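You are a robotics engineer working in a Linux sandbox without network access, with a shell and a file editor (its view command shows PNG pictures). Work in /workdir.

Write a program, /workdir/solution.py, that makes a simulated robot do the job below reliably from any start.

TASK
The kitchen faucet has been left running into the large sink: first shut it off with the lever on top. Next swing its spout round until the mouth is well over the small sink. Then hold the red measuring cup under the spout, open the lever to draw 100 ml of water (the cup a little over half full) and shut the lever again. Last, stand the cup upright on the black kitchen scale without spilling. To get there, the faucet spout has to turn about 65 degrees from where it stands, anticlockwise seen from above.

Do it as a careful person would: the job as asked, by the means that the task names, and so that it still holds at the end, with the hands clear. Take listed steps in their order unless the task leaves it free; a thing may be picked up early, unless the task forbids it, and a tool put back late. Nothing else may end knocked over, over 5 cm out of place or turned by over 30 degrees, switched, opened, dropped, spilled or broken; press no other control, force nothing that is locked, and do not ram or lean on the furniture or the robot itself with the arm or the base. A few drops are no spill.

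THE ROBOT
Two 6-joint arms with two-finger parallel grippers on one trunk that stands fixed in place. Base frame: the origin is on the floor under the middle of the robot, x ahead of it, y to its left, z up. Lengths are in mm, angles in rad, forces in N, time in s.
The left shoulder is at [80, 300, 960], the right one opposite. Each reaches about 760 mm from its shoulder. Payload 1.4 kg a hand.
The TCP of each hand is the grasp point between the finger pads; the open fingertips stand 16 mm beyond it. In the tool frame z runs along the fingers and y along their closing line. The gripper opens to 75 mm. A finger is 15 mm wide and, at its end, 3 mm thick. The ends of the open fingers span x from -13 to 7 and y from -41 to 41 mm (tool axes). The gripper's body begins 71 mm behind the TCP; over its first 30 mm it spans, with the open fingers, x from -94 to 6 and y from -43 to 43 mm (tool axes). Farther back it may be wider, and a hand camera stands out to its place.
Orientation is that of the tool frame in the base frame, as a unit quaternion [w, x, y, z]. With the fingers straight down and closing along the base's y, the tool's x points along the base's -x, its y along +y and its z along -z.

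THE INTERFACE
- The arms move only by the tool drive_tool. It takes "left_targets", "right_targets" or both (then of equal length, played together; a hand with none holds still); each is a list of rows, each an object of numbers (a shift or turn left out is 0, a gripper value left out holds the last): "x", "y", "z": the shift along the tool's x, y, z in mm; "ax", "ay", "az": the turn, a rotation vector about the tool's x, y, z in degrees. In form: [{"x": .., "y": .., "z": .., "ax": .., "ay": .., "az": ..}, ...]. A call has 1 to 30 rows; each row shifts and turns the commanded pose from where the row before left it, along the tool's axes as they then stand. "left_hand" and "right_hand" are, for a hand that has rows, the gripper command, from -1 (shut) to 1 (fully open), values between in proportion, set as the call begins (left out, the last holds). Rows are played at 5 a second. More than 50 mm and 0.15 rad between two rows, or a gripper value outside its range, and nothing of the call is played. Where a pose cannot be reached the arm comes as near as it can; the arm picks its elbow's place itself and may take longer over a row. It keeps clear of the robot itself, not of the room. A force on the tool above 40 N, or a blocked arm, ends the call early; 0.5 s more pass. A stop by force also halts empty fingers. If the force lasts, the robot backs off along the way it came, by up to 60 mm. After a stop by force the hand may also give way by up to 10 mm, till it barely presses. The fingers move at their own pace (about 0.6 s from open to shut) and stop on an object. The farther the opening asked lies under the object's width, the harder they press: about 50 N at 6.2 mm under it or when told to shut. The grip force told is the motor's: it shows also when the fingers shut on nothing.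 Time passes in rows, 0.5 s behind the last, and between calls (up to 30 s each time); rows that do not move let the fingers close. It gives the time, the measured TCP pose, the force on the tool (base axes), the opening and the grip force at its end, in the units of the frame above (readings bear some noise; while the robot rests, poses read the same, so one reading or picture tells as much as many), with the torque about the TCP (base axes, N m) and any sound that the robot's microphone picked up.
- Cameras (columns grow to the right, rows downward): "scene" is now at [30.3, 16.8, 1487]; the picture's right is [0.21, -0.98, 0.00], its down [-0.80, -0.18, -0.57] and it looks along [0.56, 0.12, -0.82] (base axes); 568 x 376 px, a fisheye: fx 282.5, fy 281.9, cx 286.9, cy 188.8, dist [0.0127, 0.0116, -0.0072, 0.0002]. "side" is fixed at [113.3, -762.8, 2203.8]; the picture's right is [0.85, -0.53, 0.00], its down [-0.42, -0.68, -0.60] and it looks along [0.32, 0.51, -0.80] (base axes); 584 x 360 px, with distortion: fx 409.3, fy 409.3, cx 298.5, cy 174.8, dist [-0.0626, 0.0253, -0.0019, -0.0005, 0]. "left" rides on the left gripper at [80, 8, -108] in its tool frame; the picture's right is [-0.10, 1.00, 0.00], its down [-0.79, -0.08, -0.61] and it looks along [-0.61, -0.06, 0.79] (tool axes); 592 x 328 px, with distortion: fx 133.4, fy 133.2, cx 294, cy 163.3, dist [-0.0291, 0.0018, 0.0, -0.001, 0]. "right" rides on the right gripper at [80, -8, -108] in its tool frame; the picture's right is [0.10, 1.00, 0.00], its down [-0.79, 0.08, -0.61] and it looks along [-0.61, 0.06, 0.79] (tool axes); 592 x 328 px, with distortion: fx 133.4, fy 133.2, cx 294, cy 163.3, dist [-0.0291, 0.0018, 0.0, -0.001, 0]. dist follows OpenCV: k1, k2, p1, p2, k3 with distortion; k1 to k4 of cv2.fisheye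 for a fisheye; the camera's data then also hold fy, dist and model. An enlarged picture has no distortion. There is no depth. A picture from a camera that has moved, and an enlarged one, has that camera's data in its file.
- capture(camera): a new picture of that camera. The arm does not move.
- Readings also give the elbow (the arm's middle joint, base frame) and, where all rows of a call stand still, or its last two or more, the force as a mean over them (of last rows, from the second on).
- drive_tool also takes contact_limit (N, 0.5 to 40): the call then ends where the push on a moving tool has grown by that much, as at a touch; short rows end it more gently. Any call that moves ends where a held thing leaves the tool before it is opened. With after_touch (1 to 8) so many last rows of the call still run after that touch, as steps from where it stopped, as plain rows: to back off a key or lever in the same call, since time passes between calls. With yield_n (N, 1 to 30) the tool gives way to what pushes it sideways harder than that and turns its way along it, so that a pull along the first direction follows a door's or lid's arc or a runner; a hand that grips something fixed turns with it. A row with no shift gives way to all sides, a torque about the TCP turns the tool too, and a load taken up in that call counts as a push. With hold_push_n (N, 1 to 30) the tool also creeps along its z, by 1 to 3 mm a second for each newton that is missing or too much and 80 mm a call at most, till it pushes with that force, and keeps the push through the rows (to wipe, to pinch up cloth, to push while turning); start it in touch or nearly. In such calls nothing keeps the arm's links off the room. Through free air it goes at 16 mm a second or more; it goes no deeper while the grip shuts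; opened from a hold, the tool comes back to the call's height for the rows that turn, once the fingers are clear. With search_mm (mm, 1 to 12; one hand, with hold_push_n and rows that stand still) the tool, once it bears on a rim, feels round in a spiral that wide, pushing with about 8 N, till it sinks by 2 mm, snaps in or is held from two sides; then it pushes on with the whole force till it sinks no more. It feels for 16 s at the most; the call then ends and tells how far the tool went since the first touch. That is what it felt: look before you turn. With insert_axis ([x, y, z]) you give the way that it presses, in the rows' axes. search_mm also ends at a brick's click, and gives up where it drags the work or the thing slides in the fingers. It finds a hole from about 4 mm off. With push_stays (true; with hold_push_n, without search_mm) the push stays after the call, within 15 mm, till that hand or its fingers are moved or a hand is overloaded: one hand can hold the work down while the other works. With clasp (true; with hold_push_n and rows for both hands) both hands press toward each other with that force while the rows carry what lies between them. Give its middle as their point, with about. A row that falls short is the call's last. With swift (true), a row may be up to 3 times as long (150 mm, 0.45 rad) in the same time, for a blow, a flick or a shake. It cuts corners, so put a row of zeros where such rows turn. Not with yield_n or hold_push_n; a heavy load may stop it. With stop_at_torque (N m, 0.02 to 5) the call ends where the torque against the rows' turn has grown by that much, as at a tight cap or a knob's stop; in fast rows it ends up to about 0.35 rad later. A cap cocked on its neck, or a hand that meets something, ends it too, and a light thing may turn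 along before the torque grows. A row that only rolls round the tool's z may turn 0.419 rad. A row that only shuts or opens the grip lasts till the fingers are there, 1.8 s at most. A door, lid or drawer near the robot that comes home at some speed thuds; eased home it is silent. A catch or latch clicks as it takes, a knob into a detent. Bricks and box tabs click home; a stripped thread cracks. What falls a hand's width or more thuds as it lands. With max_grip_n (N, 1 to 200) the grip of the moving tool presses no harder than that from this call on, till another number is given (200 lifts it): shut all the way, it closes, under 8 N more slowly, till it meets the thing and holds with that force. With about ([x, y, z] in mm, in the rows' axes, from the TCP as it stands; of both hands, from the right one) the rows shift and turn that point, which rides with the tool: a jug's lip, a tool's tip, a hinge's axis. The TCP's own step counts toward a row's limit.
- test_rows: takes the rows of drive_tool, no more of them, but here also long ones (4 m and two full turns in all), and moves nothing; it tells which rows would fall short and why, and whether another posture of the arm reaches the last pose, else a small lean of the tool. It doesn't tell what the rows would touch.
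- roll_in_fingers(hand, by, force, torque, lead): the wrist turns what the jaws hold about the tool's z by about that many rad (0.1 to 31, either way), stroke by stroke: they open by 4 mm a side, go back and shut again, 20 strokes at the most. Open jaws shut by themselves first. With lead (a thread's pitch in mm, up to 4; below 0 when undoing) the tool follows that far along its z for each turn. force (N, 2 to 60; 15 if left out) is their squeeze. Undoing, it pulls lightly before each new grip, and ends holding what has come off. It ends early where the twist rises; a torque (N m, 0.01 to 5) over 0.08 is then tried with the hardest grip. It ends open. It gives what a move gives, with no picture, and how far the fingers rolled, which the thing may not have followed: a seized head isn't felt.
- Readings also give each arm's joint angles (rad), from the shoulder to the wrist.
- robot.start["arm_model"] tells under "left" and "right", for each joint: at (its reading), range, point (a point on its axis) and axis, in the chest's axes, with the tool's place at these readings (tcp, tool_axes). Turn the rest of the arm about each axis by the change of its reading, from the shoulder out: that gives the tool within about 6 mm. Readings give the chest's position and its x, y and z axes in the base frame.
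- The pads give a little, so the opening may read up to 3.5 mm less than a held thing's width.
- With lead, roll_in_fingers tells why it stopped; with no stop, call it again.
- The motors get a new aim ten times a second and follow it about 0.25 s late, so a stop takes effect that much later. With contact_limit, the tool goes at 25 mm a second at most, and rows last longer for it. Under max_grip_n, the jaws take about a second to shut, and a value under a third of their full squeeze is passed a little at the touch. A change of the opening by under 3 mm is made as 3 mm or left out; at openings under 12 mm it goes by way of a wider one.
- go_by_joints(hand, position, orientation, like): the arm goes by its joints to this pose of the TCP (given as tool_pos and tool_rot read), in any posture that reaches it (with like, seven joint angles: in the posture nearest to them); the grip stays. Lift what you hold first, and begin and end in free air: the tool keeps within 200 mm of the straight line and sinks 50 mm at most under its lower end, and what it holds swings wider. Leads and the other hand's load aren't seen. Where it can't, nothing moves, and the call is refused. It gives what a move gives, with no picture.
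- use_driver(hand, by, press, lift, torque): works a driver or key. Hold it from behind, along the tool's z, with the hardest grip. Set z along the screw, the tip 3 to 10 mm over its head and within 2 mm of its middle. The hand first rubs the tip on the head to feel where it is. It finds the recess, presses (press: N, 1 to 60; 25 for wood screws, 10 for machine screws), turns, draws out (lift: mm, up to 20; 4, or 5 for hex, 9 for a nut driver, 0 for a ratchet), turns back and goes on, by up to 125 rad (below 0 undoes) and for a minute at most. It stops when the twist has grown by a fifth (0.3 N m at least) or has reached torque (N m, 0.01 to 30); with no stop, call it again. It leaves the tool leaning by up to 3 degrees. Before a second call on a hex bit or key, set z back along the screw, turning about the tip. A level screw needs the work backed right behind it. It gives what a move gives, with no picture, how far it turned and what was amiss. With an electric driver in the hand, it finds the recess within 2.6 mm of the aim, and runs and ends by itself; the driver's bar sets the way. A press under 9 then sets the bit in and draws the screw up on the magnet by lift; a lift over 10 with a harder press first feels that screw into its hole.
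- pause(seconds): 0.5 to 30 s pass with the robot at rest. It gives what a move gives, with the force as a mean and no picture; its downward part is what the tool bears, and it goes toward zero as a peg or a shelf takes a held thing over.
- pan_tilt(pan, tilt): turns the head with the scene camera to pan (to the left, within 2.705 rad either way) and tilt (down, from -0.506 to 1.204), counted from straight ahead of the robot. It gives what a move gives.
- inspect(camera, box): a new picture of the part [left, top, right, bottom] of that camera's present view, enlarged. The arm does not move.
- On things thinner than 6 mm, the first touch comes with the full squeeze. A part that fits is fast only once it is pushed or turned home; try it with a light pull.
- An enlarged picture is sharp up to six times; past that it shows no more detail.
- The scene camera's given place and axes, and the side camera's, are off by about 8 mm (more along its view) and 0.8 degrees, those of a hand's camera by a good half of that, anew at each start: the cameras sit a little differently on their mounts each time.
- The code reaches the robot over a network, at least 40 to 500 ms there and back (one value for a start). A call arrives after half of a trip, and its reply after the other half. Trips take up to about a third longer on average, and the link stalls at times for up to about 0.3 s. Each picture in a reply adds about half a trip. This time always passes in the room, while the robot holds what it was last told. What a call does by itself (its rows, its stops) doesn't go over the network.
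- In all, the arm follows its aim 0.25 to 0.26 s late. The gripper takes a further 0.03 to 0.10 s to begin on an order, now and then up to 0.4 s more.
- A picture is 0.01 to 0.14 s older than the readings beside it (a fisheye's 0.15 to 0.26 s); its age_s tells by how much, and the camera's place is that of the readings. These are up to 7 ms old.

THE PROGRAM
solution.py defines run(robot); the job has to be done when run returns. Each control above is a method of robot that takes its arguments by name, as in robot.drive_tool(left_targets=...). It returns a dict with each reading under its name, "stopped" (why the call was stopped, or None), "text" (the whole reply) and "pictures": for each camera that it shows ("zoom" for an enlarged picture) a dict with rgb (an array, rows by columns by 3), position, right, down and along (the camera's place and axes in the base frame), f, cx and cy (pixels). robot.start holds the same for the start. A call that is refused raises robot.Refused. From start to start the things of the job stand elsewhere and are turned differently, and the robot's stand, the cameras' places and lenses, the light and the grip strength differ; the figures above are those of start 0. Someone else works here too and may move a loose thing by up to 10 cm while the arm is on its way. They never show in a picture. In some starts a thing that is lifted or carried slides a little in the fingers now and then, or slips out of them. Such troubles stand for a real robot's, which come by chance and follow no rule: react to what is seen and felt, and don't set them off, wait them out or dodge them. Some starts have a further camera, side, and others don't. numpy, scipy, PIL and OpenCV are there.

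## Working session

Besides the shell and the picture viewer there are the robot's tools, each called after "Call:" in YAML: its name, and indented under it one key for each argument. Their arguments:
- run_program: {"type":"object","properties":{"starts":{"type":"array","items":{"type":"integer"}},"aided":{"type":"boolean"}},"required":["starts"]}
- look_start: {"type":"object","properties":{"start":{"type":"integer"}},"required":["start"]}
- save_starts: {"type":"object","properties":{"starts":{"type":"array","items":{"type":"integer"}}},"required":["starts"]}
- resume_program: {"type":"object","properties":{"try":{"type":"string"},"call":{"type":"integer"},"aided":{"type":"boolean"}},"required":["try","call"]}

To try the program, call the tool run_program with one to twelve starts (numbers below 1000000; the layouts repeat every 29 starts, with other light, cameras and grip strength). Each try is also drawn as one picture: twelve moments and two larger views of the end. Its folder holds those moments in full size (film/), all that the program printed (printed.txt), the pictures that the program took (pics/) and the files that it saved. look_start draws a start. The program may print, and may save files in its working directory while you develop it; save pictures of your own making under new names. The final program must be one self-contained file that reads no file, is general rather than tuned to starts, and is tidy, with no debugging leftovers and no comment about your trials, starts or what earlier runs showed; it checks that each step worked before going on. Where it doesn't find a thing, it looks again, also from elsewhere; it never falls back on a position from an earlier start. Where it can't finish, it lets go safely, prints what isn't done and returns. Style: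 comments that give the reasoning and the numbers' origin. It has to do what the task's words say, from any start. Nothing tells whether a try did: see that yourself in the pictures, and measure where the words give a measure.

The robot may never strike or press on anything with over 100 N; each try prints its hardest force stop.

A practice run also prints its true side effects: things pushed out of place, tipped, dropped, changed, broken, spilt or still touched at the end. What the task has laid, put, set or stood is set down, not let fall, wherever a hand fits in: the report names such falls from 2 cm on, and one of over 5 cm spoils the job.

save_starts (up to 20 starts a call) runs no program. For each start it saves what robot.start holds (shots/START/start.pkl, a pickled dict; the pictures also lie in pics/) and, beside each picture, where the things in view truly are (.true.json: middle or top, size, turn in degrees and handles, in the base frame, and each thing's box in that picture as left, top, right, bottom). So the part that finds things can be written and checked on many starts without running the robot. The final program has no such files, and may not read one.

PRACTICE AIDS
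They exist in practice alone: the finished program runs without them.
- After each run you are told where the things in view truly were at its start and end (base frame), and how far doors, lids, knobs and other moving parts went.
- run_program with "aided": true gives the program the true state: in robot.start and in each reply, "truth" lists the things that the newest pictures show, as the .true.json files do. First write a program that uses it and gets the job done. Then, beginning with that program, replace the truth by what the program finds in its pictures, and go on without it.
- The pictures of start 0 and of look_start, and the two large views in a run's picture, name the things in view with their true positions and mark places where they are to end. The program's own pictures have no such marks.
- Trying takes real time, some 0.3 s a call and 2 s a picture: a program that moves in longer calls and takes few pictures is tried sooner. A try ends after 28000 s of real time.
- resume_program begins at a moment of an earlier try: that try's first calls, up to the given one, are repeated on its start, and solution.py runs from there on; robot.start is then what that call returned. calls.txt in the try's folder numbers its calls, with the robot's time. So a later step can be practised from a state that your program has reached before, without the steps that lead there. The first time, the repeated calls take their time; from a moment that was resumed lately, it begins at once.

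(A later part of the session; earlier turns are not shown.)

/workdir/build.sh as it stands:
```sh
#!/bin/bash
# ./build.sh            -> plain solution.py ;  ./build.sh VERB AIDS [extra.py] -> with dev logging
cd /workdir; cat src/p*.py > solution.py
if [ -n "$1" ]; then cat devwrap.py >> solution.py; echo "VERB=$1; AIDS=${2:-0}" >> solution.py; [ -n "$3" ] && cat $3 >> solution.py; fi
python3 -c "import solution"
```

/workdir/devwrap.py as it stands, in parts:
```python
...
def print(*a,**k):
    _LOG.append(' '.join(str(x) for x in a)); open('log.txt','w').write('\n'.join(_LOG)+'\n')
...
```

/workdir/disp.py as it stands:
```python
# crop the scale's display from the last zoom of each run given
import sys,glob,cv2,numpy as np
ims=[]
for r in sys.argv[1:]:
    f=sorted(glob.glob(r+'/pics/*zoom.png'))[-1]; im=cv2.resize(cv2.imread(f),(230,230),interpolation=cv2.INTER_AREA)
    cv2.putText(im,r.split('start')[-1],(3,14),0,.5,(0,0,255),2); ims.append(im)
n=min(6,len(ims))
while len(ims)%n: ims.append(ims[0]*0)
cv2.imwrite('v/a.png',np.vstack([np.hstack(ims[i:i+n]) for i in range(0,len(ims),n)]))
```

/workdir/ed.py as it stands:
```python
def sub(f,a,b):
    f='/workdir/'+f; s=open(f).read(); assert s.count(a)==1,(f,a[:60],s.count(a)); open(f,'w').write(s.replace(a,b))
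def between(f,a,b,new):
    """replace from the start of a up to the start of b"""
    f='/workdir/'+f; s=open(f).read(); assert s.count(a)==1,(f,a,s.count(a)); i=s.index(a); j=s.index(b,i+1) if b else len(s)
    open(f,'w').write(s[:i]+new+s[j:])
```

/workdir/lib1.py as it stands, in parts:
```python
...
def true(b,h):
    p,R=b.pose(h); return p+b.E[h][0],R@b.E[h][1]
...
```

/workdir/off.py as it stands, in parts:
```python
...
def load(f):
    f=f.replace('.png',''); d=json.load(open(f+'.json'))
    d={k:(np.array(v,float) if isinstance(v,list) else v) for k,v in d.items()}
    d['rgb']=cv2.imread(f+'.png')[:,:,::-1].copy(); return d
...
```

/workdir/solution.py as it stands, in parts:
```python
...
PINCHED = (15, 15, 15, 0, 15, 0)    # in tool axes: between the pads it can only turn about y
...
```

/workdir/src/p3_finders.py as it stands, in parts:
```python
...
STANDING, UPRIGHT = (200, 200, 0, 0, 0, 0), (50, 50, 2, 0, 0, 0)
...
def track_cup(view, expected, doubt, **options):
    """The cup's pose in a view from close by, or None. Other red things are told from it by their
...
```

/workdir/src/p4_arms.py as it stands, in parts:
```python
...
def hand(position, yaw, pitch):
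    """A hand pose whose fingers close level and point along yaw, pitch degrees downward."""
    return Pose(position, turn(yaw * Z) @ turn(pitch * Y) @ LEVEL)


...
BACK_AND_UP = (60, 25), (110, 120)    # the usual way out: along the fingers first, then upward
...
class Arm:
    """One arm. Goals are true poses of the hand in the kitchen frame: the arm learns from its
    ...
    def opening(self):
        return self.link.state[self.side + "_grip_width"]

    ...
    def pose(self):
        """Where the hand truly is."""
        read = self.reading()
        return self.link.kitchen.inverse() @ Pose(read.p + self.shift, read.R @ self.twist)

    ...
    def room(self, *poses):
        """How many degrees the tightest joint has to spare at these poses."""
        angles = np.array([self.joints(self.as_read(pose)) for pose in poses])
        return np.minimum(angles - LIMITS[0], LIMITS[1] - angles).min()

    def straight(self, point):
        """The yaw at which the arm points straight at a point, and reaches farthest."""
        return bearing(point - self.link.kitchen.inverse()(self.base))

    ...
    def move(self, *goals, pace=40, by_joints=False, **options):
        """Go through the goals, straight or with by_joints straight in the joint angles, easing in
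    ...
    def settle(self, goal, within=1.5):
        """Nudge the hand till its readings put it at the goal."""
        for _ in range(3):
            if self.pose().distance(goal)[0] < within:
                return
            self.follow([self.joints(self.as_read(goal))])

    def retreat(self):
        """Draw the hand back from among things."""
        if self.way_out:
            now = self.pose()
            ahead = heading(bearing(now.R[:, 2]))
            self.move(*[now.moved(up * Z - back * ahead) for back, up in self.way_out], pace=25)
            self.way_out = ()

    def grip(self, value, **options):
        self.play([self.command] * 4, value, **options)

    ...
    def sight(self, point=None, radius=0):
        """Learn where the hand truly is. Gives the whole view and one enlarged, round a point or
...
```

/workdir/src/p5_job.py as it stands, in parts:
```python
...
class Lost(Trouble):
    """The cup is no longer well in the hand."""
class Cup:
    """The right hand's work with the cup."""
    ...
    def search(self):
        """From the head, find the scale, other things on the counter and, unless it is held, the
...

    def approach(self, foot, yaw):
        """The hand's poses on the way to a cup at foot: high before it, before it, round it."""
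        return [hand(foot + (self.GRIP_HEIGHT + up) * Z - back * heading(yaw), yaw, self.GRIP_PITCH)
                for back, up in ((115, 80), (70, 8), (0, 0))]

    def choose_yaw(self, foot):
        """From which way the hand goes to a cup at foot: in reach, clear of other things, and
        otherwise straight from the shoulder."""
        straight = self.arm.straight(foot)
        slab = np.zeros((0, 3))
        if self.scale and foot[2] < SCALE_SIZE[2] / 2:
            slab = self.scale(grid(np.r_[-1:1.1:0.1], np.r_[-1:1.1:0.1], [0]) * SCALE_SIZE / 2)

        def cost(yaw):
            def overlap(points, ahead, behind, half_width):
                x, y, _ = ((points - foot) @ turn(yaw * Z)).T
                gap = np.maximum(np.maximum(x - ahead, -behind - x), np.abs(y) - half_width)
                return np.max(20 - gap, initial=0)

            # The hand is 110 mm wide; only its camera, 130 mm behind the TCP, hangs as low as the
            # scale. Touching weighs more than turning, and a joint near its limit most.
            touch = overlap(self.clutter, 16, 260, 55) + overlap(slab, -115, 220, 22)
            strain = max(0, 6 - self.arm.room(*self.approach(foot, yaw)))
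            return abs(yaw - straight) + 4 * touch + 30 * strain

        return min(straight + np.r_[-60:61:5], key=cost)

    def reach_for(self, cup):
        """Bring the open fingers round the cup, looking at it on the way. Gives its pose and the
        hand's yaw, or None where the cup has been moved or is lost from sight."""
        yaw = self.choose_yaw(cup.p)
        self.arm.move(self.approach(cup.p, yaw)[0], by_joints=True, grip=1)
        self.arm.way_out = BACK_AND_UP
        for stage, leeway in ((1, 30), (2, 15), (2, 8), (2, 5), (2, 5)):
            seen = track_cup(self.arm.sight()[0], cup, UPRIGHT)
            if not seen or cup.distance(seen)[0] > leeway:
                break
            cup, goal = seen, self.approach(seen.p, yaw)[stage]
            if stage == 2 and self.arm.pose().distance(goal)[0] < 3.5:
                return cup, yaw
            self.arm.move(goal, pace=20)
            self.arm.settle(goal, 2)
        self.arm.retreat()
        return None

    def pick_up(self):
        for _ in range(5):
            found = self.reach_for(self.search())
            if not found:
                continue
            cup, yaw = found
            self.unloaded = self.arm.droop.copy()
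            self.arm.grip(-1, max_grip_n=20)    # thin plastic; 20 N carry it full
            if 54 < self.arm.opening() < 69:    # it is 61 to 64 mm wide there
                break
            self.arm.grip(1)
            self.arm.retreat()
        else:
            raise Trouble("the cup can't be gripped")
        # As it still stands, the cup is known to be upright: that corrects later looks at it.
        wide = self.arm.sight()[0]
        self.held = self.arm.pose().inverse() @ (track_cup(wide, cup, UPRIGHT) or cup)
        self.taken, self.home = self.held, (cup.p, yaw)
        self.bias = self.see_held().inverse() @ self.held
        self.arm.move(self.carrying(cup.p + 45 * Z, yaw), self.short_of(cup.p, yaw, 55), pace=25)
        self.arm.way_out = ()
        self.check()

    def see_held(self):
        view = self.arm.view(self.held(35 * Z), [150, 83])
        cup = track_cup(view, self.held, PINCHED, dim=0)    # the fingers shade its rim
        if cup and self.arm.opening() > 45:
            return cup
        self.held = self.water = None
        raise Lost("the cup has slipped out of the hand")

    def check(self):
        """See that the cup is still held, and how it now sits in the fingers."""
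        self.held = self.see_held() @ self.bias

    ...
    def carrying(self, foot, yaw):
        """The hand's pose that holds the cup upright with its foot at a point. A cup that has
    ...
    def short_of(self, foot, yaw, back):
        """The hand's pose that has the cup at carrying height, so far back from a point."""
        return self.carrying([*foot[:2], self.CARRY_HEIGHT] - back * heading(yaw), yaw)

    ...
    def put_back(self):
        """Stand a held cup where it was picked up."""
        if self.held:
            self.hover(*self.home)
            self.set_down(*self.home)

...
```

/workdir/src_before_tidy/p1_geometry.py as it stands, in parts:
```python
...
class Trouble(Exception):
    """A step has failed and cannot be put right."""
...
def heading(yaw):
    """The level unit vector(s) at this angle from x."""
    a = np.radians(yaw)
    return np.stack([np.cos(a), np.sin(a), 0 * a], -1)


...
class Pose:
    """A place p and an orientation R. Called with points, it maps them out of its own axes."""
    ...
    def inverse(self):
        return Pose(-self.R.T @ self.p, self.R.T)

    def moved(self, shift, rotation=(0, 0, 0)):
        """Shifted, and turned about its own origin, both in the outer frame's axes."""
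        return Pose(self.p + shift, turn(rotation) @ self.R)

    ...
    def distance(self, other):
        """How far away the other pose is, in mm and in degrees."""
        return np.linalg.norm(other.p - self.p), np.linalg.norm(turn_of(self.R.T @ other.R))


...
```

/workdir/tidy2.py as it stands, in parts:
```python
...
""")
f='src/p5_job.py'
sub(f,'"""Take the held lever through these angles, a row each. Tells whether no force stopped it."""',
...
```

```bash
cd /workdir && grep -v "drive to" runs/025_start62/log.txt | cut -c1-170 | sed -n 10,26p; cat > e9.py <<'EOF'
from ed import sub, between
f='src/p5_job.py'
between(f,"    def approach(self, foot, yaw):","    def choose_yaw",'''    def approach(self, foot, yaw):
        """The hand's poses on the way to a cup at foot. At the second, the fingertips are still
        12 mm above its rim; from there on the steps are short, as each is made without seeing."""
        return [hand(foot + (self.GRIP_HEIGHT + up) * Z - back * heading(yaw), yaw, self.GRIP_PITCH)
                for back, up in ((115, 80), (50, 48), (45, 22), (27, 5), (0, 0))]

''')
between(f,"    def reach_for(self, cup):","    def pick_up(self):",'''    def reach_for(self, cup):
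        """Bring the open fingers round the cup, looking at it before each step. Gives its pose and
        the hand's yaw, or None where the cup has been moved or is lost from sight."""
        yaw = self.choose_yaw(cup.p)
        self.arm.move(self.approach(cup.p, yaw)[0], by_joints=True, grip=1)
        # A cup that has been moved may stand beside or behind a finger: only upward is sure to be free.
        self.arm.way_out = (0, 65), (60, 110)
        for stage, leeway in ((1, 30), (2, 15), (3, 10), (4, 8), (4, 8), (4, 5), (4, 5)):
            seen = track_cup(self.arm.sight()[0], cup, UPRIGHT)
            if not seen or cup.distance(seen)[0] > leeway:    # more than looks differ from there
                break
            cup, goal = seen, self.approach(seen.p, yaw)[stage]
            if stage == 4 and self.arm.pose().distance(goal)[0] < 3.5:
                self.arm.way_out = BACK_AND_UP
                return cup, yaw
            self.arm.move(goal, pace=20)
            self.arm.settle(goal, 2)
        self.arm.retreat()
        return None

''')
sub(f,"# A cup that has been moved may stand beside or behind a finger: only upward is sure to be free.",
      "# A moved cup may stand beside or behind a finger, so only upward is sure to be free.")
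EOF
python3 e9.py && ./build.sh 2 0 && python3 - <<'EOF'
# joint room along the new approach and its way out, over all saved layouts and displaced cups
import numpy as np, solution as S
class L: pass
import pickle,json,glob
worst=[]
for s in range(29):
    st=pickle.load(open(f'shots/{s}/start.pkl','rb'))
    th={}
    for f in glob.glob(f'shots/{s}/pics/*.true.json'):
        for t in json.load(open(f))['things']:
            if not(t['name']=='measuring cup' and t.get('yaw')==0): th[t['name']]=t
    if 'measuring cup' not in th: continue
    link=L(); link.state=st; link.kitchen=S.Pose(th['faucet spout']['pivot'])
    arm=S.Arm(link,'right'); cup=S.Cup(arm,None)
    if 'kitchen scale' in th: cup.scale=S.Pose(np.array(th['kitchen scale']['centre'])-link.kitchen.p-9*S.Z)
    foot=np.array(th['measuring cup']['centre'])-link.kitchen.p-39*S.Z
    r=[]
    for d in [(0,0)]+[tuple(90*S.heading(a)[:2]) for a in range(0,360,45)]:
        ft=foot+[*d,0]
        if ft[0]<-425 or ft[1]>-410: continue
        yaw=S.Cup.__dict__['choose_yaw'](cup,ft) if False else None
        S.VERB=0
        yaw=cup.choose_yaw(ft); ps=cup.approach(ft,yaw)
        out=[p.moved(u*S.Z-b*S.heading(yaw)) for p in ps[1:] for b,u in ((0,65),(60,110))]
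        r.append((round(arm.room(*ps)),round(arm.room(*out)),round(yaw-arm.straight(ft))))
    print(s,foot[:2],r[0],'worst',min(x[0] for x in r),min(x[1] for x in r),max(abs(x[2]) for x in r),file=open('v/o.txt','a')) if False else worst.append((s,r[0],min(x[0] for x in r),min(x[1] for x in r),max(abs(x[2]) for x in r)))
import builtins
builtins.print(*worst,sep='\n')
EOF
```

```text
 73.7 cup seen [-398.5 -452.5   18. ] true (array([-388., -458.,   39.]), 0)
 73.7 cup seen [-387.7 -457.1    0. ] true (array([-388., -458.,   39.]), 0)
 73.7 yaw 16 straight 16 clutter 61 [ -94.9 -513.     0. ]
 77.7 cup tracked [-375.3 -454.4   -3.4] true (array([-388., -458.,   39.]), 0)
 80.8 cup tracked [-381.2 -455.2   -0.7] true (array([-388., -458.,   39.]), 0)
 84.2 cup tracked [-385.6 -456.7    0.2] true (array([-388., -458.,   39.]), 0)
 85.8 cup tracked [-385.5 -456.6    2.5] true (array([-388., -458.,   39.]), 0)
 88.7  grip right -1 61.1
 88.7 cup tracked [-385.4 -457.3    3.9] true (array([-388., -459.,   39.]), 0)
 91.7  held foot [ 17.9   0.6 -65.3] axis [-12.7   0.2] w 61.7 centre [-430.1 -469.4  123.1] true (array([-433., -470.,  119.]), 14)
 93.7  held foot [ 17.7   0.4 -65.4] axis [-12.1   0.2] w 61.7 centre [-451.1 -476.4  132.4] true (array([-456., -478.,  131.]), 1)
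 96.2  held foot [ 21.1   0.3 -63. ] axis [-15.    0.2] w 61.4 centre [-385.8 -455.5   89.8] true (array([-389., -458.,   90.]), 3)
 99.0  held foot [ 21.1   0.5 -63.1] axis [-14.5   0.2] w 61.4 centre [-385.8 -454.8   61. ] true (array([-388., -457.,   61.]), 2)
104.2  grip right 1 74.9
106.9 set down
put back
109.3 scale seen (array([-335., -630.,    0.]), 0) true [-334. -630.    9.]
(0, (52, 63, 0), 37, 49, 0)
(1, (37, 49, 0), 22, 36, 0)
(2, (40, 52, 0), 25, 38, 25)
(3, (38, 50, 0), 23, 37, 0)
(4, (23, 37, 0), 21, 35, 15)
(5, (41, 53, 0), 26, 39, 0)
(6, (59, 47, 0), -6, -6, 25)
(7, (48, 61, 0), 34, 46, 0)
(8, (61, 64, 0), 39, 22, 15)
(9, (35, 47, 0), 24, 37, 0)
(10, (32, 44, 0), 18, 30, 0)
(11, (24, 37, 0), 24, 37, 0)
(12, (36, 48, 0), 21, 35, 25)
(13, (61, 64, 0), 40, 23, 5)
(14, (41, 53, 0), 26, 39, 25)
(15, (21, 35, 0), 19, 32, 0)
(16, (32, 44, 0), 19, 31, 0)
(17, (51, 63, 0), 36, 49, 5)
(18, (54, 63, 0), 39, 42, 0)
(19, (61, 64, 0), 40, 23, 10)
(20, (39, 22, 0), -6, -6, 35)
(21, (57, 64, 0), 42, 35, 20)
(22, (19, 31, 0), 18, 29, 0)
(23, (46, 59, 0), 32, 44, 5)
(24, (32, 44, 0), 19, 31, 0)
(25, (28, 41, 0), 19, 31, 0)
(26, (28, 41, 0), 20, 32, 0)
(27, (55, 64, 0), 41, 40, 20)
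(28, (21, 35, 0), 21, 35, 0)
```

Call:
run_program:
  starts: [64,83,84,85,86,93,107,111]
  aided: true

```text
start 64: the program ran to its end; ended at 250 s after 233 calls; force stops 0; side effects: none; picture: runs/026_start64/film.png
truly, at the start (base frame, mm): faucet lever middle [789.0, 250.0, 1071.0], turned to 20.0 degrees (shut 0.0, open 32.0); faucet spout middle [693.0, 291.0, 1029.0], turned to -22.0 degrees (shut -22.0, open 62.0); measuring cup middle [679.0, -206.0, 949.0], turned 127.0 degrees; kitchen scale pan top [644.0, -380.0, 928.0], turned -90.0 degrees; kitchen scale tare button middle [540.0, -435.0, 929.0], slid to -0.0 (shut 0.0, open 2.0); kitchen scale middle [626.0, -380.0, 919.0], turned -90.0 degrees; lime peel middle [435.0, -817.0, 923.0], turned 15.0 degrees; dessert plate middle [435.0, -850.0, 920.0], turned 0.0 degrees; orange peel middle [409.0, -865.0, 923.0], turned 14.0 degrees
truly, at the end (base frame, mm): faucet lever middle [782.0, 250.0, 1064.0], turned to -0.0 degrees (shut 0.0, open 32.0); faucet spout middle [716.0, 174.0, 1029.0], turned to 43.9 degrees (shut -22.0, open 62.0); measuring cup middle [637.0, -383.0, 967.0], turned 110.0 degrees; kitchen scale pan top [644.0, -380.0, 928.0], turned -90.0 degrees; kitchen scale tare button middle [540.0, -435.0, 929.0], slid to -0.0 (shut 0.0, open 2.0); kitchen scale middle [626.0, -380.0, 919.0], turned -90.0 degrees
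truly, parts that move: faucet lever turns from 0 (shut) to 32 (open) degrees: 20 at the start, -0 to 20 on the way, -0 at the end; faucet spout turns from -22 (shut) to 62 (open) degrees: -22 at the start, -22 to 43.9 on the way, 43.9 at the end; kitchen scale tare button slides from 0 (shut) to 2 (open) mm: -0 at the start, -0 to -0 on the way, -0 at the end; blind vane seventeen turns from 0 (shut) to 70 (open) degrees: 0 at the start, 0 to 0 on the way, 0 at the end; blind vane eighteen turns from 0 (shut) to 70 (open) degrees: 0 at the start, 0 to 0 on the way, 0 at the end; blind vane sixteen turns from 0 (shut) to 70 (open) degrees: 0 at the start, 0 to 0 on the way, 0 at the end; blind vane nineteen turns from 0 (shut) to 70 (open) degrees: 0 at the start, 0 to 0 on the way, 0 at the end; blind vane fifteen turns from 0 (shut) to 70 (open) degrees: 0 at the start, 0 to 0 on the way, 0 at the end
the cup holds 24 ml; the cup holds 88 ml; the cup holds 100 ml; done: the cup stands on the scale with about 100 ml; calls 231 248.7

start 83: the program ran to its end; ended at 289 s after 221 calls; force stops 0; side effects: none; picture: runs/026_start83/film.png
truly, at the start (base frame, mm): faucet lever middle [789.0, 250.0, 1071.0], turned to 20.0 degrees (shut 0.0, open 32.0); faucet spout middle [693.0, 291.0, 1029.0], turned to -22.0 degrees (shut -22.0, open 62.0); measuring cup middle [448.0, -246.0, 949.0], turned -55.0 degrees; kitchen scale pan top [568.0, -427.0, 928.0], turned -90.0 degrees; kitchen scale tare button middle [464.0, -482.0, 929.0], slid to -0.0 (shut 0.0, open 2.0); kitchen scale middle [550.0, -427.0, 919.0], turned -90.0 degrees; lime peel middle [435.0, -817.0, 923.0], turned 15.0 degrees
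truly, at the end (base frame, mm): faucet lever middle [782.0, 250.0, 1064.0], turned to -0.0 degrees (shut 0.0, open 32.0); faucet spout middle [714.0, 176.0, 1029.0], turned to 42.2 degrees (shut -22.0, open 62.0); measuring cup middle [570.0, -430.0, 967.0], turned -84.0 degrees; kitchen scale pan top [568.0, -427.0, 928.0], turned -90.0 degrees; kitchen scale tare button middle [464.0, -482.0, 929.0], slid to -0.0 (shut 0.0, open 2.0); kitchen scale middle [550.0, -427.0, 919.0], turned -90.0 degrees; lime peel middle [435.0, -817.0, 923.0], turned 15.0 degrees
truly, parts that move: faucet lever turns from 0 (shut) to 32 (open) degrees: 20 at the start, -0 to 20 on the way, -0 at the end; faucet spout turns from -22 (shut) to 62 (open) degrees: -22 at the start, -22 to 42.2 on the way, 42.2 at the end; kitchen scale tare button slides from 0 (shut) to 2 (open) mm: -0 at the start, -0 to -0 on the way, -0 at the end; blind vane seventeen turns from 0 (shut) to 70 (open) degrees: 0 at the start, 0 to 0 on the way, 0 at the end; blind vane eighteen turns from 0 (shut) to 70 (open) degrees: 0 at the start, 0 to 0 on the way, 0 at the end; blind vane sixteen turns from 0 (shut) to 70 (open) degrees: 0 at the start, 0 to 0 on the way, 0 at the end; sponge drawer slides from 0 (shut) to 390 (open) mm: 0 at the start, 0 to 0 on the way, 0 at the end; disposal switch turns from 0 (shut) to 36 (open) degrees: -0 at the start, -0 to -0 on the way, -0 at the end
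the cup holds 33 ml; the cup holds 74 ml; the cup holds 106 ml; done: the cup stands on the scale with about 106 ml; calls 219 286.2

start 84: the program ran to its end; ended at 348 s after 331 calls; force stops 0; side effects: none; picture: runs/026_start84/film.png
truly, at the start (base frame, mm): faucet lever middle [789.0, 250.0, 1071.0], turned to 20.0 degrees (shut 0.0, open 32.0); faucet spout middle [693.0, 291.0, 1029.0], turned to -22.0 degrees (shut -22.0, open 62.0); measuring cup middle [451.0, -299.0, 949.0], turned 146.0 degrees; kitchen scale pan top [568.0, -441.0, 928.0], turned -90.0 degrees; kitchen scale tare button middle [464.0, -496.0, 929.0], slid to -0.0 (shut 0.0, open 2.0); kitchen scale middle [550.0, -441.0, 919.0], turned -90.0 degrees; lime peel middle [435.0, -817.0, 923.0], turned 15.0 degrees
truly, at the end (base frame, mm): faucet lever middle [782.0, 250.0, 1064.0], turned to 0.0 degrees (shut 0.0, open 32.0); faucet spout middle [715.0, 175.0, 1029.0], turned to 43.4 degrees (shut -22.0, open 62.0); measuring cup middle [566.0, -443.0, 967.0], turned 131.0 degrees; kitchen scale pan top [568.0, -441.0, 928.0], turned -90.0 degrees; kitchen scale tare button middle [464.0, -496.0, 929.0], slid to -0.0 (shut 0.0, open 2.0); kitchen scale middle [550.0, -441.0, 919.0], turned -90.0 degrees; lime peel middle [435.0, -817.0, 923.0], turned 15.0 degrees
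truly, parts that move: faucet lever turns from 0 (shut) to 32 (open) degrees: 20 at the start, -0 to 20 on the way, 0 at the end; faucet spout turns from -22 (shut) to 62 (open) degrees: -22 at the start, -22 to 43.4 on the way, 43.4 at the end; kitchen scale tare button slides from 0 (shut) to 2 (open) mm: -0 at the start, -0 to -0 on the way, -0 at the end; blind vane seventeen turns from 0 (shut) to 70 (open) degrees: 0 at the start, 0 to 0 on the way, 0 at the end; blind vane eighteen turns from 0 (shut) to 70 (open) degrees: 0 at the start, 0 to 0 on the way, 0 at the end; blind vane sixteen turns from 0 (shut) to 70 (open) degrees: 0 at the start, 0 to 0 on the way, 0 at the end; blind vane nineteen turns from 0 (shut) to 70 (open) degrees: 0 at the start, 0 to 0 on the way, 0 at the end; blind vane fifteen turns from 0 (shut) to 70 (open) degrees: 0 at the start, 0 to 0 on the way, 0 at the end
the cup holds 35 ml; put back; the cup holds 88 ml; the cup holds 94 ml; put back; the cup holds 108 ml; done: the cup stands on the scale with about 108 ml; calls 329 346.1

start 85: the program ran to its end; ended at 273 s after 240 calls; force stops 0; side effects: none; picture: runs/026_start85/film.png
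truly, at the start (base frame, mm): faucet lever middle [739.0, 250.0, 1071.0], turned to 20.0 degrees (shut 0.0, open 32.0); faucet spout middle [643.0, 291.0, 1029.0], turned to -22.0 degrees (shut -22.0, open 62.0); measuring cup middle [602.0, -192.0, 949.0], turned -100.0 degrees; kitchen scale pan top [591.0, -380.0, 928.0], turned -90.0 degrees; kitchen scale tare button middle [487.0, -435.0, 929.0], slid to -0.0 (shut 0.0, open 2.0); kitchen scale middle [573.0, -380.0, 919.0], turned -90.0 degrees; lime peel middle [385.0, -817.0, 923.0], turned 15.0 degrees; dessert plate middle [385.0, -850.0, 920.0], turned 0.0 degrees; sponge drawer middle [492.0, -415.0, 675.0], slid to 0.0 (shut 0.0, open 390.0); orange peel middle [359.0, -865.0, 923.0], turned 14.0 degrees
truly, at the end (base frame, mm): faucet lever middle [732.0, 250.0, 1064.0], turned to 0.0 degrees (shut 0.0, open 32.0); faucet spout middle [664.0, 176.0, 1029.0], turned to 42.7 degrees (shut -22.0, open 62.0); measuring cup middle [587.0, -383.0, 967.0], turned -120.0 degrees; kitchen scale pan top [591.0, -380.0, 928.0], turned -90.0 degrees; kitchen scale tare button middle [487.0, -435.0, 929.0], slid to -0.0 (shut 0.0, open 2.0); kitchen scale middle [573.0, -380.0, 919.0], turned -90.0 degrees; lime peel middle [385.0, -817.0, 923.0], turned 15.0 degrees
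truly, parts that move: faucet lever turns from 0 (shut) to 32 (open) degrees: 20 at the start, -0 to 20 on the way, 0 at the end; faucet spout turns from -22 (shut) to 62 (open) degrees: -22 at the start, -22 to 42.7 on the way, 42.7 at the end; kitchen scale tare button slides from 0 (shut) to 2 (open) mm: -0 at the start, -0 to -0 on the way, -0 at the end; sponge drawer slides from 0 (shut) to 390 (open) mm: 0 at the start, 0 to 0 on the way, 0 at the end; blind vane seventeen turns from 0 (shut) to 70 (open) degrees: 0 at the start, 0 to 0 on the way, 0 at the end; blind vane eighteen turns from 0 (shut) to 70 (open) degrees: 0 at the start, 0 to 0 on the way, 0 at the end; blind vane sixteen turns from 0 (shut) to 70 (open) degrees: 0 at the start, 0 to 0 on the way, 0 at the end; blind vane fifteen turns from 0 (shut) to 70 (open) degrees: 0 at the start, 0 to 0 on the way, 0 at the end
the cup holds 23 ml; the cup holds 59 ml; the cup holds 90 ml; the cup holds 99 ml; done: the cup stands on the scale with about 99 ml; calls 238 271.6

start 86: the program ran to its end; ended at 261 s after 240 calls; force stops 0; side effects: none; picture: runs/026_start86/film.png
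truly, at the start (base frame, mm): faucet lever middle [789.0, 250.0, 1071.0], turned to 20.0 degrees (shut 0.0, open 32.0); faucet spout middle [693.0, 291.0, 1029.0], turned to -22.0 degrees (shut -22.0, open 62.0); measuring cup middle [404.0, -305.0, 949.0], turned -143.0 degrees; kitchen scale pan top [568.0, -501.0, 928.0], turned -90.0 degrees; kitchen scale tare button middle [464.0, -556.0, 929.0], slid to -0.0 (shut 0.0, open 2.0); kitchen scale middle [550.0, -501.0, 919.0], turned -90.0 degrees; lime peel middle [435.0, -817.0, 923.0], turned 15.0 degrees; dessert plate middle [435.0, -850.0, 920.0], turned 0.0 degrees; orange peel middle [409.0, -865.0, 923.0], turned 14.0 degrees
truly, at the end (base frame, mm): faucet lever middle [782.0, 250.0, 1064.0], turned to -0.0 degrees (shut 0.0, open 32.0); faucet spout middle [714.0, 176.0, 1029.0], turned to 42.4 degrees (shut -22.0, open 62.0); measuring cup middle [566.0, -501.0, 967.0], turned -164.0 degrees; kitchen scale pan top [568.0, -501.0, 928.0], turned -90.0 degrees; kitchen scale tare button middle [464.0, -556.0, 929.0], slid to -0.0 (shut 0.0, open 2.0); kitchen scale middle [550.0, -501.0, 919.0], turned -90.0 degrees; lime peel middle [435.0, -817.0, 923.0], turned 15.0 degrees
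truly, parts that move: faucet lever turns from 0 (shut) to 32 (open) degrees: 20 at the start, -0 to 20 on the way, -0 at the end; faucet spout turns from -22 (shut) to 62 (open) degrees: -22 at the start, -22 to 42.4 on the way, 42.4 at the end; kitchen scale tare button slides from 0 (shut) to 2 (open) mm: -0 at the start, -0 to -0 on the way, -0 at the end; blind vane seventeen turns from 0 (shut) to 70 (open) degrees: 0 at the start, 0 to 0 on the way, 0 at the end; blind vane eighteen turns from 0 (shut) to 70 (open) degrees: 0 at the start, 0 to 0 on the way, 0 at the end; blind vane sixteen turns from 0 (shut) to 70 (open) degrees: 0 at the start, 0 to 0 on the way, 0 at the end; blind vane nineteen turns from 0 (shut) to 70 (open) degrees: 0 at the start, 0 to 0 on the way, 0 at the end; blind vane fifteen turns from 0 (shut) to 70 (open) degrees: 0 at the start, 0 to 0 on the way, 0 at the end
the cup holds 38 ml; the cup holds 87 ml; the cup holds 101 ml; done: the cup stands on the scale with about 101 ml; calls 238 259.3

start 93: the program ran to its end; ended at 281 s after 219 calls; force stops 0; side effects: none; picture: runs/026_start93/film.png
truly, at the start (base frame, mm): faucet lever middle [789.0, 250.0, 1071.0], turned to 20.0 degrees (shut 0.0, open 32.0); faucet spout middle [693.0, 291.0, 1029.0], turned to -22.0 degrees (shut -22.0, open 62.0); measuring cup middle [679.0, -206.0, 949.0], turned 127.0 degrees; kitchen scale pan top [644.0, -380.0, 928.0], turned -90.0 degrees; kitchen scale tare button middle [540.0, -435.0, 929.0], slid to -0.0 (shut 0.0, open 2.0); kitchen scale middle [626.0, -380.0, 919.0], turned -90.0 degrees; lime peel middle [435.0, -817.0, 923.0], turned 15.0 degrees; dessert plate middle [435.0, -850.0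, 920.0], turned 0.0 degrees; orange peel middle [409.0, -865.0, 923.0], turned 14.0 degrees
truly, at the end (base frame, mm): faucet lever middle [782.0, 250.0, 1064.0], turned to -0.0 degrees (shut 0.0, open 32.0); faucet spout middle [716.0, 174.0, 1029.0], turned to 43.8 degrees (shut -22.0, open 62.0); measuring cup middle [642.0, -381.0, 967.0], turned 109.0 degrees; kitchen scale pan top [644.0, -380.0, 928.0], turned -90.0 degrees; kitchen scale tare button middle [540.0, -435.0, 929.0], slid to -0.0 (shut 0.0, open 2.0); kitchen scale middle [626.0, -380.0, 919.0], turned -90.0 degrees; lime peel middle [435.0, -817.0, 923.0], turned 15.0 degrees
truly, parts that move: faucet lever turns from 0 (shut) to 32 (open) degrees: 20 at the start, -0 to 20 on the way, -0 at the end; faucet spout turns from -22 (shut) to 62 (open) degrees: -22 at the start, -22 to 43.8 on the way, 43.8 at the end; kitchen scale tare button slides from 0 (shut) to 2 (open) mm: -0 at the start, -0 to -0 on the way, -0 at the end; blind vane seventeen turns from 0 (shut) to 70 (open) degrees: 0 at the start, 0 to 0 on the way, 0 at the end; blind vane eighteen turns from 0 (shut) to 70 (open) degrees: 0 at the start, 0 to 0 on the way, 0 at the end; blind vane sixteen turns from 0 (shut) to 70 (open) degrees: 0 at the start, 0 to 0 on the way, 0 at the end; disposal switch turns from 0 (shut) to 36 (open) degrees: -0 at the start, -0 to -0 on the way, -0 at the end; sponge drawer slides from 0 (shut) to 390 (open) mm: 0 at the start, 0 to 0 on the way, 0 at the end
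the cup holds 25 ml; the cup holds 87 ml; the cup holds 100 ml; done: the cup stands on the scale with about 100 ml; calls 217 278.2

start 107: the program ran to its end; ended at 1014 s after 904 calls; force stops 0; side effects: none; picture: runs/026_start107/film.png
truly, at the start (base frame, mm): faucet lever middle [839.0, 250.0, 1071.0], turned to 20.0 degrees (shut 0.0, open 32.0); faucet spout middle [743.0, 291.0, 1029.0], turned to -22.0 degrees (shut -22.0, open 62.0); measuring cup middle [726.0, -234.0, 949.0], turned 106.0 degrees; kitchen scale pan top [680.0, -380.0, 928.0], turned -90.0 degrees; kitchen scale tare button middle [576.0, -435.0, 929.0], slid to -0.0 (shut 0.0, open 2.0); kitchen scale middle [662.0, -380.0, 919.0], turned -90.0 degrees; sponge drawer middle [592.0, -415.0, 675.0], slid to 0.0 (shut 0.0, open 390.0)
truly, at the end (base frame, mm): faucet lever middle [832.0, 250.0, 1064.0], turned to 0.0 degrees (shut 0.0, open 32.0); faucet spout middle [765.0, 175.0, 1029.0], turned to 42.9 degrees (shut -22.0, open 62.0); measuring cup middle [785.0, -229.0, 949.0], turned 106.0 degrees; kitchen scale pan top [680.0, -380.0, 928.0], turned -90.0 degrees; kitchen scale middle [662.0, -380.0, 919.0], turned -90.0 degrees; measuring cup middle [862.0, -250.0, 949.0], turned 0.0 degrees; kitchen scale tare button middle [576.0, -435.0, 929.0], slid to -0.0 (shut 0.0, open 2.0); sink stopper middle [855.0, -50.0, 924.0], turned 0.0 degrees; disposal switch middle [948.0, -430.0, 1026.0], turned to -0.0 degrees (shut 0.0, open 36.0); sponge drawer middle [592.0, -415.0, 675.0], slid to 0.0 (shut 0.0, open 390.0); sponge middle [835.0, 610.0, 925.0]
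truly, parts that move: faucet lever turns from 0 (shut) to 32 (open) degrees: 20 at the start, -0 to 20 on the way, 0 at the end; faucet spout turns from -22 (shut) to 62 (open) degrees: -22 at the start, -22 to 42.9 on the way, 42.9 at the end; kitchen scale tare button slides from 0 (shut) to 2 (open) mm: -0 at the start, -0 to -0 on the way, -0 at the end; sponge drawer slides from 0 (shut) to 390 (open) mm: 0 at the start, 0 to 0 on the way, 0 at the end; blind vane seventeen turns from 0 (shut) to 70 (open) degrees: 0 at the start, 0 to 0 on the way, 0 at the end; blind vane eighteen turns from 0 (shut) to 70 (open) degrees: 0 at the start, 0 to 0 on the way, 0 at the end; blind vane sixteen turns from 0 (shut) to 70 (open) degrees: 0 at the start, 0 to 0 on the way, 0 at the end; disposal switch turns from 0 (shut) to 36 (open) degrees: -0 at the start, -0 to -0 on the way, -0 at the end
trouble: Trouble("the cup can't be gripped"); trouble: Trouble("the cup can't be gripped"); trouble: Trouble("the cup can't be gripped"); trouble: Trouble("the cup can't be gripped"); put back; not done: draw 100 ml and stand the cup on the scale; calls 902 1013.3

start 111: the program ran to its end; ended at 460 s after 315 calls; force stops 0; side effects: none; picture: runs/026_start111/film.png
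truly, at the start (base frame, mm): faucet lever middle [739.0, 0.0, 1071.0], turned to 20.0 degrees (shut 0.0, open 32.0); faucet spout middle [643.0, 41.0, 1029.0], turned to -22.0 degrees (shut -22.0, open 62.0); measuring cup middle [394.0, -547.0, 949.0], turned 29.0 degrees; kitchen scale pan top [583.0, -630.0, 928.0], turned -90.0 degrees; sponge middle [735.0, 360.0, 925.0]; sink stopper middle [755.0, -300.0, 924.0], turned 0.0 degrees; kitchen scale middle [565.0, -630.0, 919.0], turned -90.0 degrees; kitchen scale tare button middle [479.0, -685.0, 929.0], slid to -0.0 (shut 0.0, open 2.0); measuring cup middle [765.0, -500.0, 949.0], turned 0.0 degrees; sponge drawer middle [492.0, -665.0, 675.0], slid to 0.0 (shut 0.0, open 390.0)
truly, at the end (base frame, mm): faucet lever middle [732.0, 0.0, 1064.0], turned to 0.0 degrees (shut 0.0, open 32.0); faucet spout middle [665.0, -75.0, 1029.0], turned to 43.5 degrees (shut -22.0, open 62.0); measuring cup middle [583.0, -631.0, 967.0], turned 38.0 degrees; kitchen scale pan top [583.0, -630.0, 928.0], turned -90.0 degrees; kitchen scale tare button middle [479.0, -685.0, 929.0], slid to -0.0 (shut 0.0, open 2.0); kitchen scale middle [565.0, -630.0, 919.0], turned -90.0 degrees
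truly, parts that move: faucet lever turns from 0 (shut) to 32 (open) degrees: 20 at the start, -0 to 20 on the way, 0 at the end; faucet spout turns from -22 (shut) to 62 (open) degrees: -22 at the start, -22 to 43.5 on the way, 43.5 at the end; kitchen scale tare button slides from 0 (shut) to 2 (open) mm: -0 at the start, -0 to -0 on the way, -0 at the end; sponge drawer slides from 0 (shut) to 390 (open) mm: 0 at the start, 0 to 0 on the way, 0 at the end; blind vane seventeen turns from 0 (shut) to 70 (open) degrees: 0 at the start, 0 to 0 on the way, 0 at the end; blind vane eighteen turns from 0 (shut) to 70 (open) degrees: 0 at the start, 0 to 0 on the way, 0 at the end; blind vane sixteen turns from 0 (shut) to 70 (open) degrees: 0 at the start, 0 to 0 on the way, 0 at the end; disposal switch turns from 0 (shut) to 36 (open) degrees: -0 at the start, -0 to -0 on the way, -0 at the end
the cup holds 31 ml; the cup holds 85 ml; the cup holds 96 ml; done: the cup stands on the scale with about 96 ml; calls 313 457.2
```

```bash
cd /workdir
grep -v "drive to" runs/026_start107/log.txt | cut -c1-150 | sed -n 11,32p; python3 disp.py $(ls -d runs/026* | grep -v start107); grep -c "cup tracked" runs/026*/log.txt | tr '\n' ' '
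```

```text
 77.1 cup seen [-118.3 -482.9    0. ] true (array([-119., -484.,   39.]), 0)
 77.1 yaw 6 straight 5 clutter 75 [  75.5 -513.7    0. ]
 81.6 cup tracked [-112.  -481.8   -1.4] true (array([-119., -484.,   39.]), 0)
 86.6 cup tracked [ -54.1 -477.3   -1.8] true (array([ -60., -479.,   39.]), 0)
 93.0 scale seen (array([-183., -630.,    0.]), 0) true [-183. -630.    9.]
 93.0 cup seen [ -82.6 -474.2   18. ] true (array([ -60., -479.,   39.]), 0)
 93.0 cup seen [ -59.6 -478.2    0. ] true (array([ -60., -479.,   39.]), 0)
 93.0 yaw 6 straight 5 clutter 15 [ 113.  -523.3    0. ]
 97.8 cup tracked [ -58.3 -478.3   -0.5] true (array([ -60., -479.,   39.]), 0)
104.6 cup tracked [ -56.6 -478.    -1.2] true (array([ -60., -479.,   39.]), 0)
106.7 cup tracked [ -58.4 -477.8   -0.5] true (array([ -60., -479.,   39.]), 0)
112.5 cup tracked [ -59.7 -478.7   -2. ] true (array([ -60., -479.,   39.]), 0)
118.1 cup tracked [ -63.2 -478.8   -3.3] true (array([ -60., -479.,   39.]), 0)
123.5 cup tracked [ -61.8 -478.6   -3.3] true (array([ -60., -479.,   39.]), 0)
128.8 cup tracked [ -60.3 -479.7   -2.8] true (array([ -60., -479.,   39.]), 0)
141.3 scale seen (array([-183., -630.,    0.]), 0) true [-183. -630.    9.]
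141.3 cup seen [ -82.6 -474.1   18. ] true (array([ -60., -479.,   39.]), 0)
141.3 cup seen [ -59.6 -478.2    0. ] true (array([ -60., -479.,   39.]), 0)
141.3 yaw 6 straight 5 clutter 17 [ 110.6 -523.6    0. ]
146.1 cup tracked [ -54.2 -478.    -1.5] true (array([ -60., -479.,   39.]), 0)
153.5 cup tracked [ -57.5 -477.5   -0.6] true (array([ -60., -479.,   39.]), 0)
159.6 cup tracked [ -57.4 -477.8   -0.6] true (array([ -60., -479.,   39.]), 0)
runs/026_start107/log.txt:130 runs/026_start111/log.txt:6 runs/026_start64/log.txt:7 runs/026_start83/log.txt:7 runs/026_start84/log.txt:18 runs/026_start85/log.txt:6 runs/026_start86/log.txt:7 runs/026_start93/log.txt:7 
```

View /workdir/v/a.png

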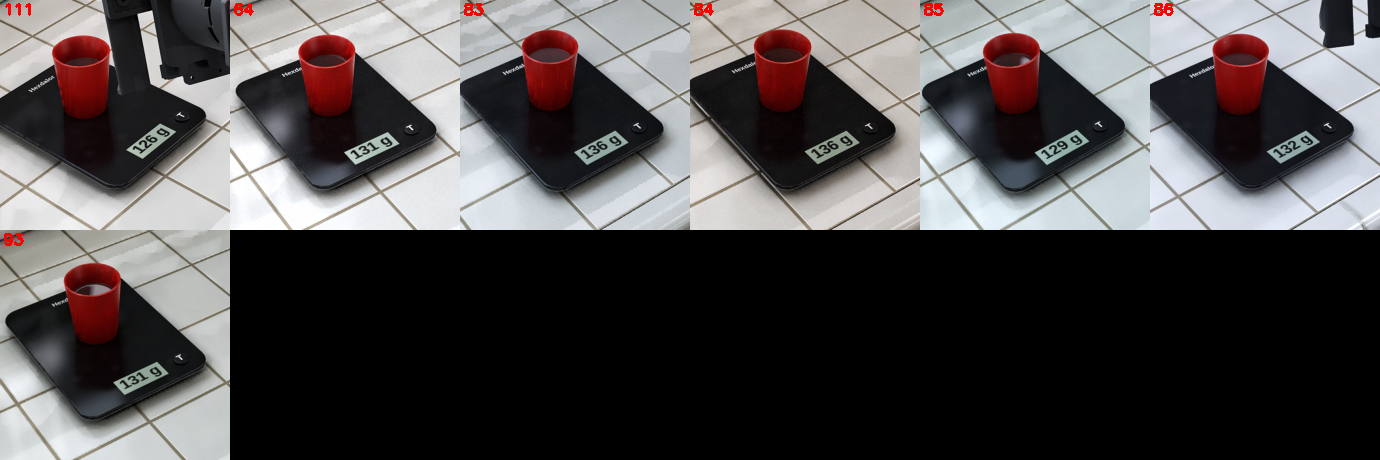

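```bash
cd /workdir && cat > e10.py <<'EOF'
from ed import sub, between
f='src/p5_job.py'
between(f,"    def approach(self, foot, yaw):","    def choose_yaw",'''    def is_far(self, foot):
        """Whether a cup at foot is near or past the 708 mm that the arm reaches with that grip."""
        return np.linalg.norm((self.arm.link.kitchen(foot) - self.arm.base)[:2]) > 690

    def approach(self, foot, yaw, far):
        """The hand's poses on the way to a cup at foot. At the second, the fingertips are still
        12 mm above its rim; from there on the steps are short, as each is made without seeing."""
        # The fingertips of a flatter hand at the rim reach 40 mm farther; its camera clears by 9.
        height, pitch, short = (71, 15, 8) if far else (self.GRIP_HEIGHT, self.GRIP_PITCH, 0)
        return [hand(foot + (height + up) * Z - (short + back) * heading(yaw), yaw, pitch)
                for back, up in ((115, 80), (50, 48), (45, 22), (27, 5), (0, 0))]

''')
sub(f,"""        straight = self.arm.straight(foot)
        slab""","""        straight, far = self.arm.straight(foot), self.is_far(foot)
        slab""")
sub(f,"self.arm.room(*self.approach(foot, yaw)))","self.arm.room(*self.approach(foot, yaw, far)))")
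between(f,"    def reach_for(self, cup):","    def see_held(self):",'''    def reach_for(self, cup, yaw, far):
        """Bring the open fingers round the cup, looking at it before each step. Gives its pose, or
        None where it has been moved or is lost from sight."""
        self.arm.move(self.approach(cup.p, yaw, far)[0], by_joints=True, grip=1)
        # A moved cup may stand beside or behind a finger, so only upward is sure to be free.
        self.arm.way_out = (0, 65), (60, 110)
        for stage, leeway in ((1, 30), (2, 15), (3, 10), (4, 8), (4, 8), (4, 5), (4, 5)):
            seen = track_cup(self.arm.sight()[0], cup, UPRIGHT)
            if not seen or cup.distance(seen)[0] > leeway:    # more than looks differ from there
                break
            cup, goal = seen, self.approach(seen.p, yaw, far)[stage]
            if stage == 4 and self.arm.pose().distance(goal)[0] < 3.5:
                self.arm.way_out = BACK_AND_UP
                return cup
            self.arm.move(goal, pace=20)
            self.arm.settle(goal, 2)
        self.arm.retreat()
        return None

    def lift(self, cup, yaw):
        """Shut the fingers on the standing cup and lift it. Tells whether they met it."""
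        self.unloaded = self.arm.droop.copy()
        self.arm.grip(-1, max_grip_n=20)    # thin plastic; 20 N carry it full
        if not 54 < self.arm.opening() < 69:    # it is 61 to 65 mm wide there
            self.arm.grip(1)
            self.arm.retreat()
            return False
        # As it still stands, the cup is known to be upright: that corrects later looks at it.
        wide = self.arm.sight()[0]
        self.held = self.arm.pose().inverse() @ (track_cup(wide, cup, UPRIGHT) or cup)
        self.taken, self.home = self.held, (cup.p, yaw)
        self.bias = self.see_held().inverse() @ self.held
        self.arm.move(self.carrying(cup.p + 45 * Z, yaw), self.short_of(cup.p, yaw, 55), pace=25)
        self.arm.way_out = ()
        self.check()
        return True

    def pick_up(self):
        for _ in range(5):
            cup = self.search()
            yaw, far = self.choose_yaw(cup.p), self.is_far(cup.p)
            cup = self.reach_for(cup, yaw, far)
            if cup and self.lift(cup, yaw):
                if not far:
                    return
                # A hold by the rim is too weak for a filled cup: stand it nearer and take it anew.
                self.home = cup.p - 80 * heading(yaw), yaw
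                self.put_back()
        raise Trouble("the cup can't be gripped")

''')
EOF
python3 e10.py && ./build.sh 2 0 && cat src/p*.py | awk 'length>100 {print NR": "length": "$0}'; grep -n "drive_tool\|capture\|inspect\|pause\|pan_tilt" runs/026_start107/calls.txt | sed -n 60,72p
```

```text
60:60 72.0 s drive_tool
61:61 72.2 s capture
62:62 72.3 s inspect
63:63 74.3 s drive_tool
64:64 76.0 s pan_tilt
65:65 77.1 s pause
66:66 77.2 s capture
67:67 77.4 s inspect
68:68 81.6 s drive_tool
69:69 81.8 s capture
70:70 81.9 s inspect
71:71 84.6 s drive_tool
72:72 85.6 s drive_tool
```

```bash
cd /workdir && cat > e11.py <<'EOF'
from ed import sub, between
f='src/p5_job.py'
between(f,"class Lost(Trouble):","class Cup:","")
between(f,"    def see_held(self):","    def check(self):",'''    def see_held(self):
        """The held cup's pose in tool axes, as its outline gives it."""
        if self.arm.opening() < 45:    # with no cup between them, the fingers go on shutting
            self.held = self.water = None
            raise Trouble("the cup has slipped out of the hand")
        for half in ([150, 83], [230, 128]):
            view = self.arm.view(self.held(35 * Z), half)
            cup = track_cup(view, self.held, PINCHED, dim=0)    # the fingers shade its rim
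            if cup:
                return cup
        raise Trouble("the cup isn't seen in the hand")

''')
EOF
python3 e11.py && ./build.sh 2 0 && grep -n "Lost" solution.py
```

```text
(no output)
```

Call:
run_program:
  starts: [107]
  aided: true

```text
start 107: the program ran to its end; ended at 312 s after 282 calls; force stops 0; side effects: none; picture: runs/027_start107/film.png
truly, at the start (base frame, mm): faucet lever middle [839.0, 250.0, 1071.0], turned to 20.0 degrees (shut 0.0, open 32.0); faucet spout middle [743.0, 291.0, 1029.0], turned to -22.0 degrees (shut -22.0, open 62.0); measuring cup middle [726.0, -234.0, 949.0], turned 106.0 degrees; kitchen scale pan top [680.0, -380.0, 928.0], turned -90.0 degrees; kitchen scale tare button middle [576.0, -435.0, 929.0], slid to -0.0 (shut 0.0, open 2.0); kitchen scale middle [662.0, -380.0, 919.0], turned -90.0 degrees; sponge drawer middle [592.0, -415.0, 675.0], slid to 0.0 (shut 0.0, open 390.0)
truly, at the end (base frame, mm): faucet lever middle [832.0, 250.0, 1064.0], turned to 0.0 degrees (shut 0.0, open 32.0); faucet spout middle [764.0, 176.0, 1029.0], turned to 42.7 degrees (shut -22.0, open 62.0); measuring cup middle [679.0, -381.0, 967.0], turned 99.0 degrees; kitchen scale pan top [680.0, -380.0, 928.0], turned -90.0 degrees; kitchen scale tare button middle [576.0, -435.0, 929.0], slid to -0.0 (shut 0.0, open 2.0); kitchen scale middle [662.0, -380.0, 919.0], turned -90.0 degrees
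truly, parts that move: faucet lever turns from 0 (shut) to 32 (open) degrees: 20 at the start, -0 to 20 on the way, 0 at the end; faucet spout turns from -22 (shut) to 62 (open) degrees: -22 at the start, -22 to 42.7 on the way, 42.7 at the end; kitchen scale tare button slides from 0 (shut) to 2 (open) mm: -0 at the start, -0 to -0 on the way, -0 at the end; sponge drawer slides from 0 (shut) to 390 (open) mm: 0 at the start, 0 to 0 on the way, 0 at the end; blind vane seventeen turns from 0 (shut) to 70 (open) degrees: 0 at the start, 0 to 0 on the way, 0 at the end; blind vane eighteen turns from 0 (shut) to 70 (open) degrees: 0 at the start, 0 to 0 on the way, 0 at the end; blind vane sixteen turns from 0 (shut) to 70 (open) degrees: 0 at the start, 0 to 0 on the way, 0 at the end; disposal switch turns from 0 (shut) to 36 (open) degrees: -0 at the start, -0 to -0 on the way, -0 at the end
put back; the cup holds 38 ml; the cup holds 80 ml; the cup holds 102 ml; done: the cup stands on the scale with about 102 ml; calls 280 310.0
```

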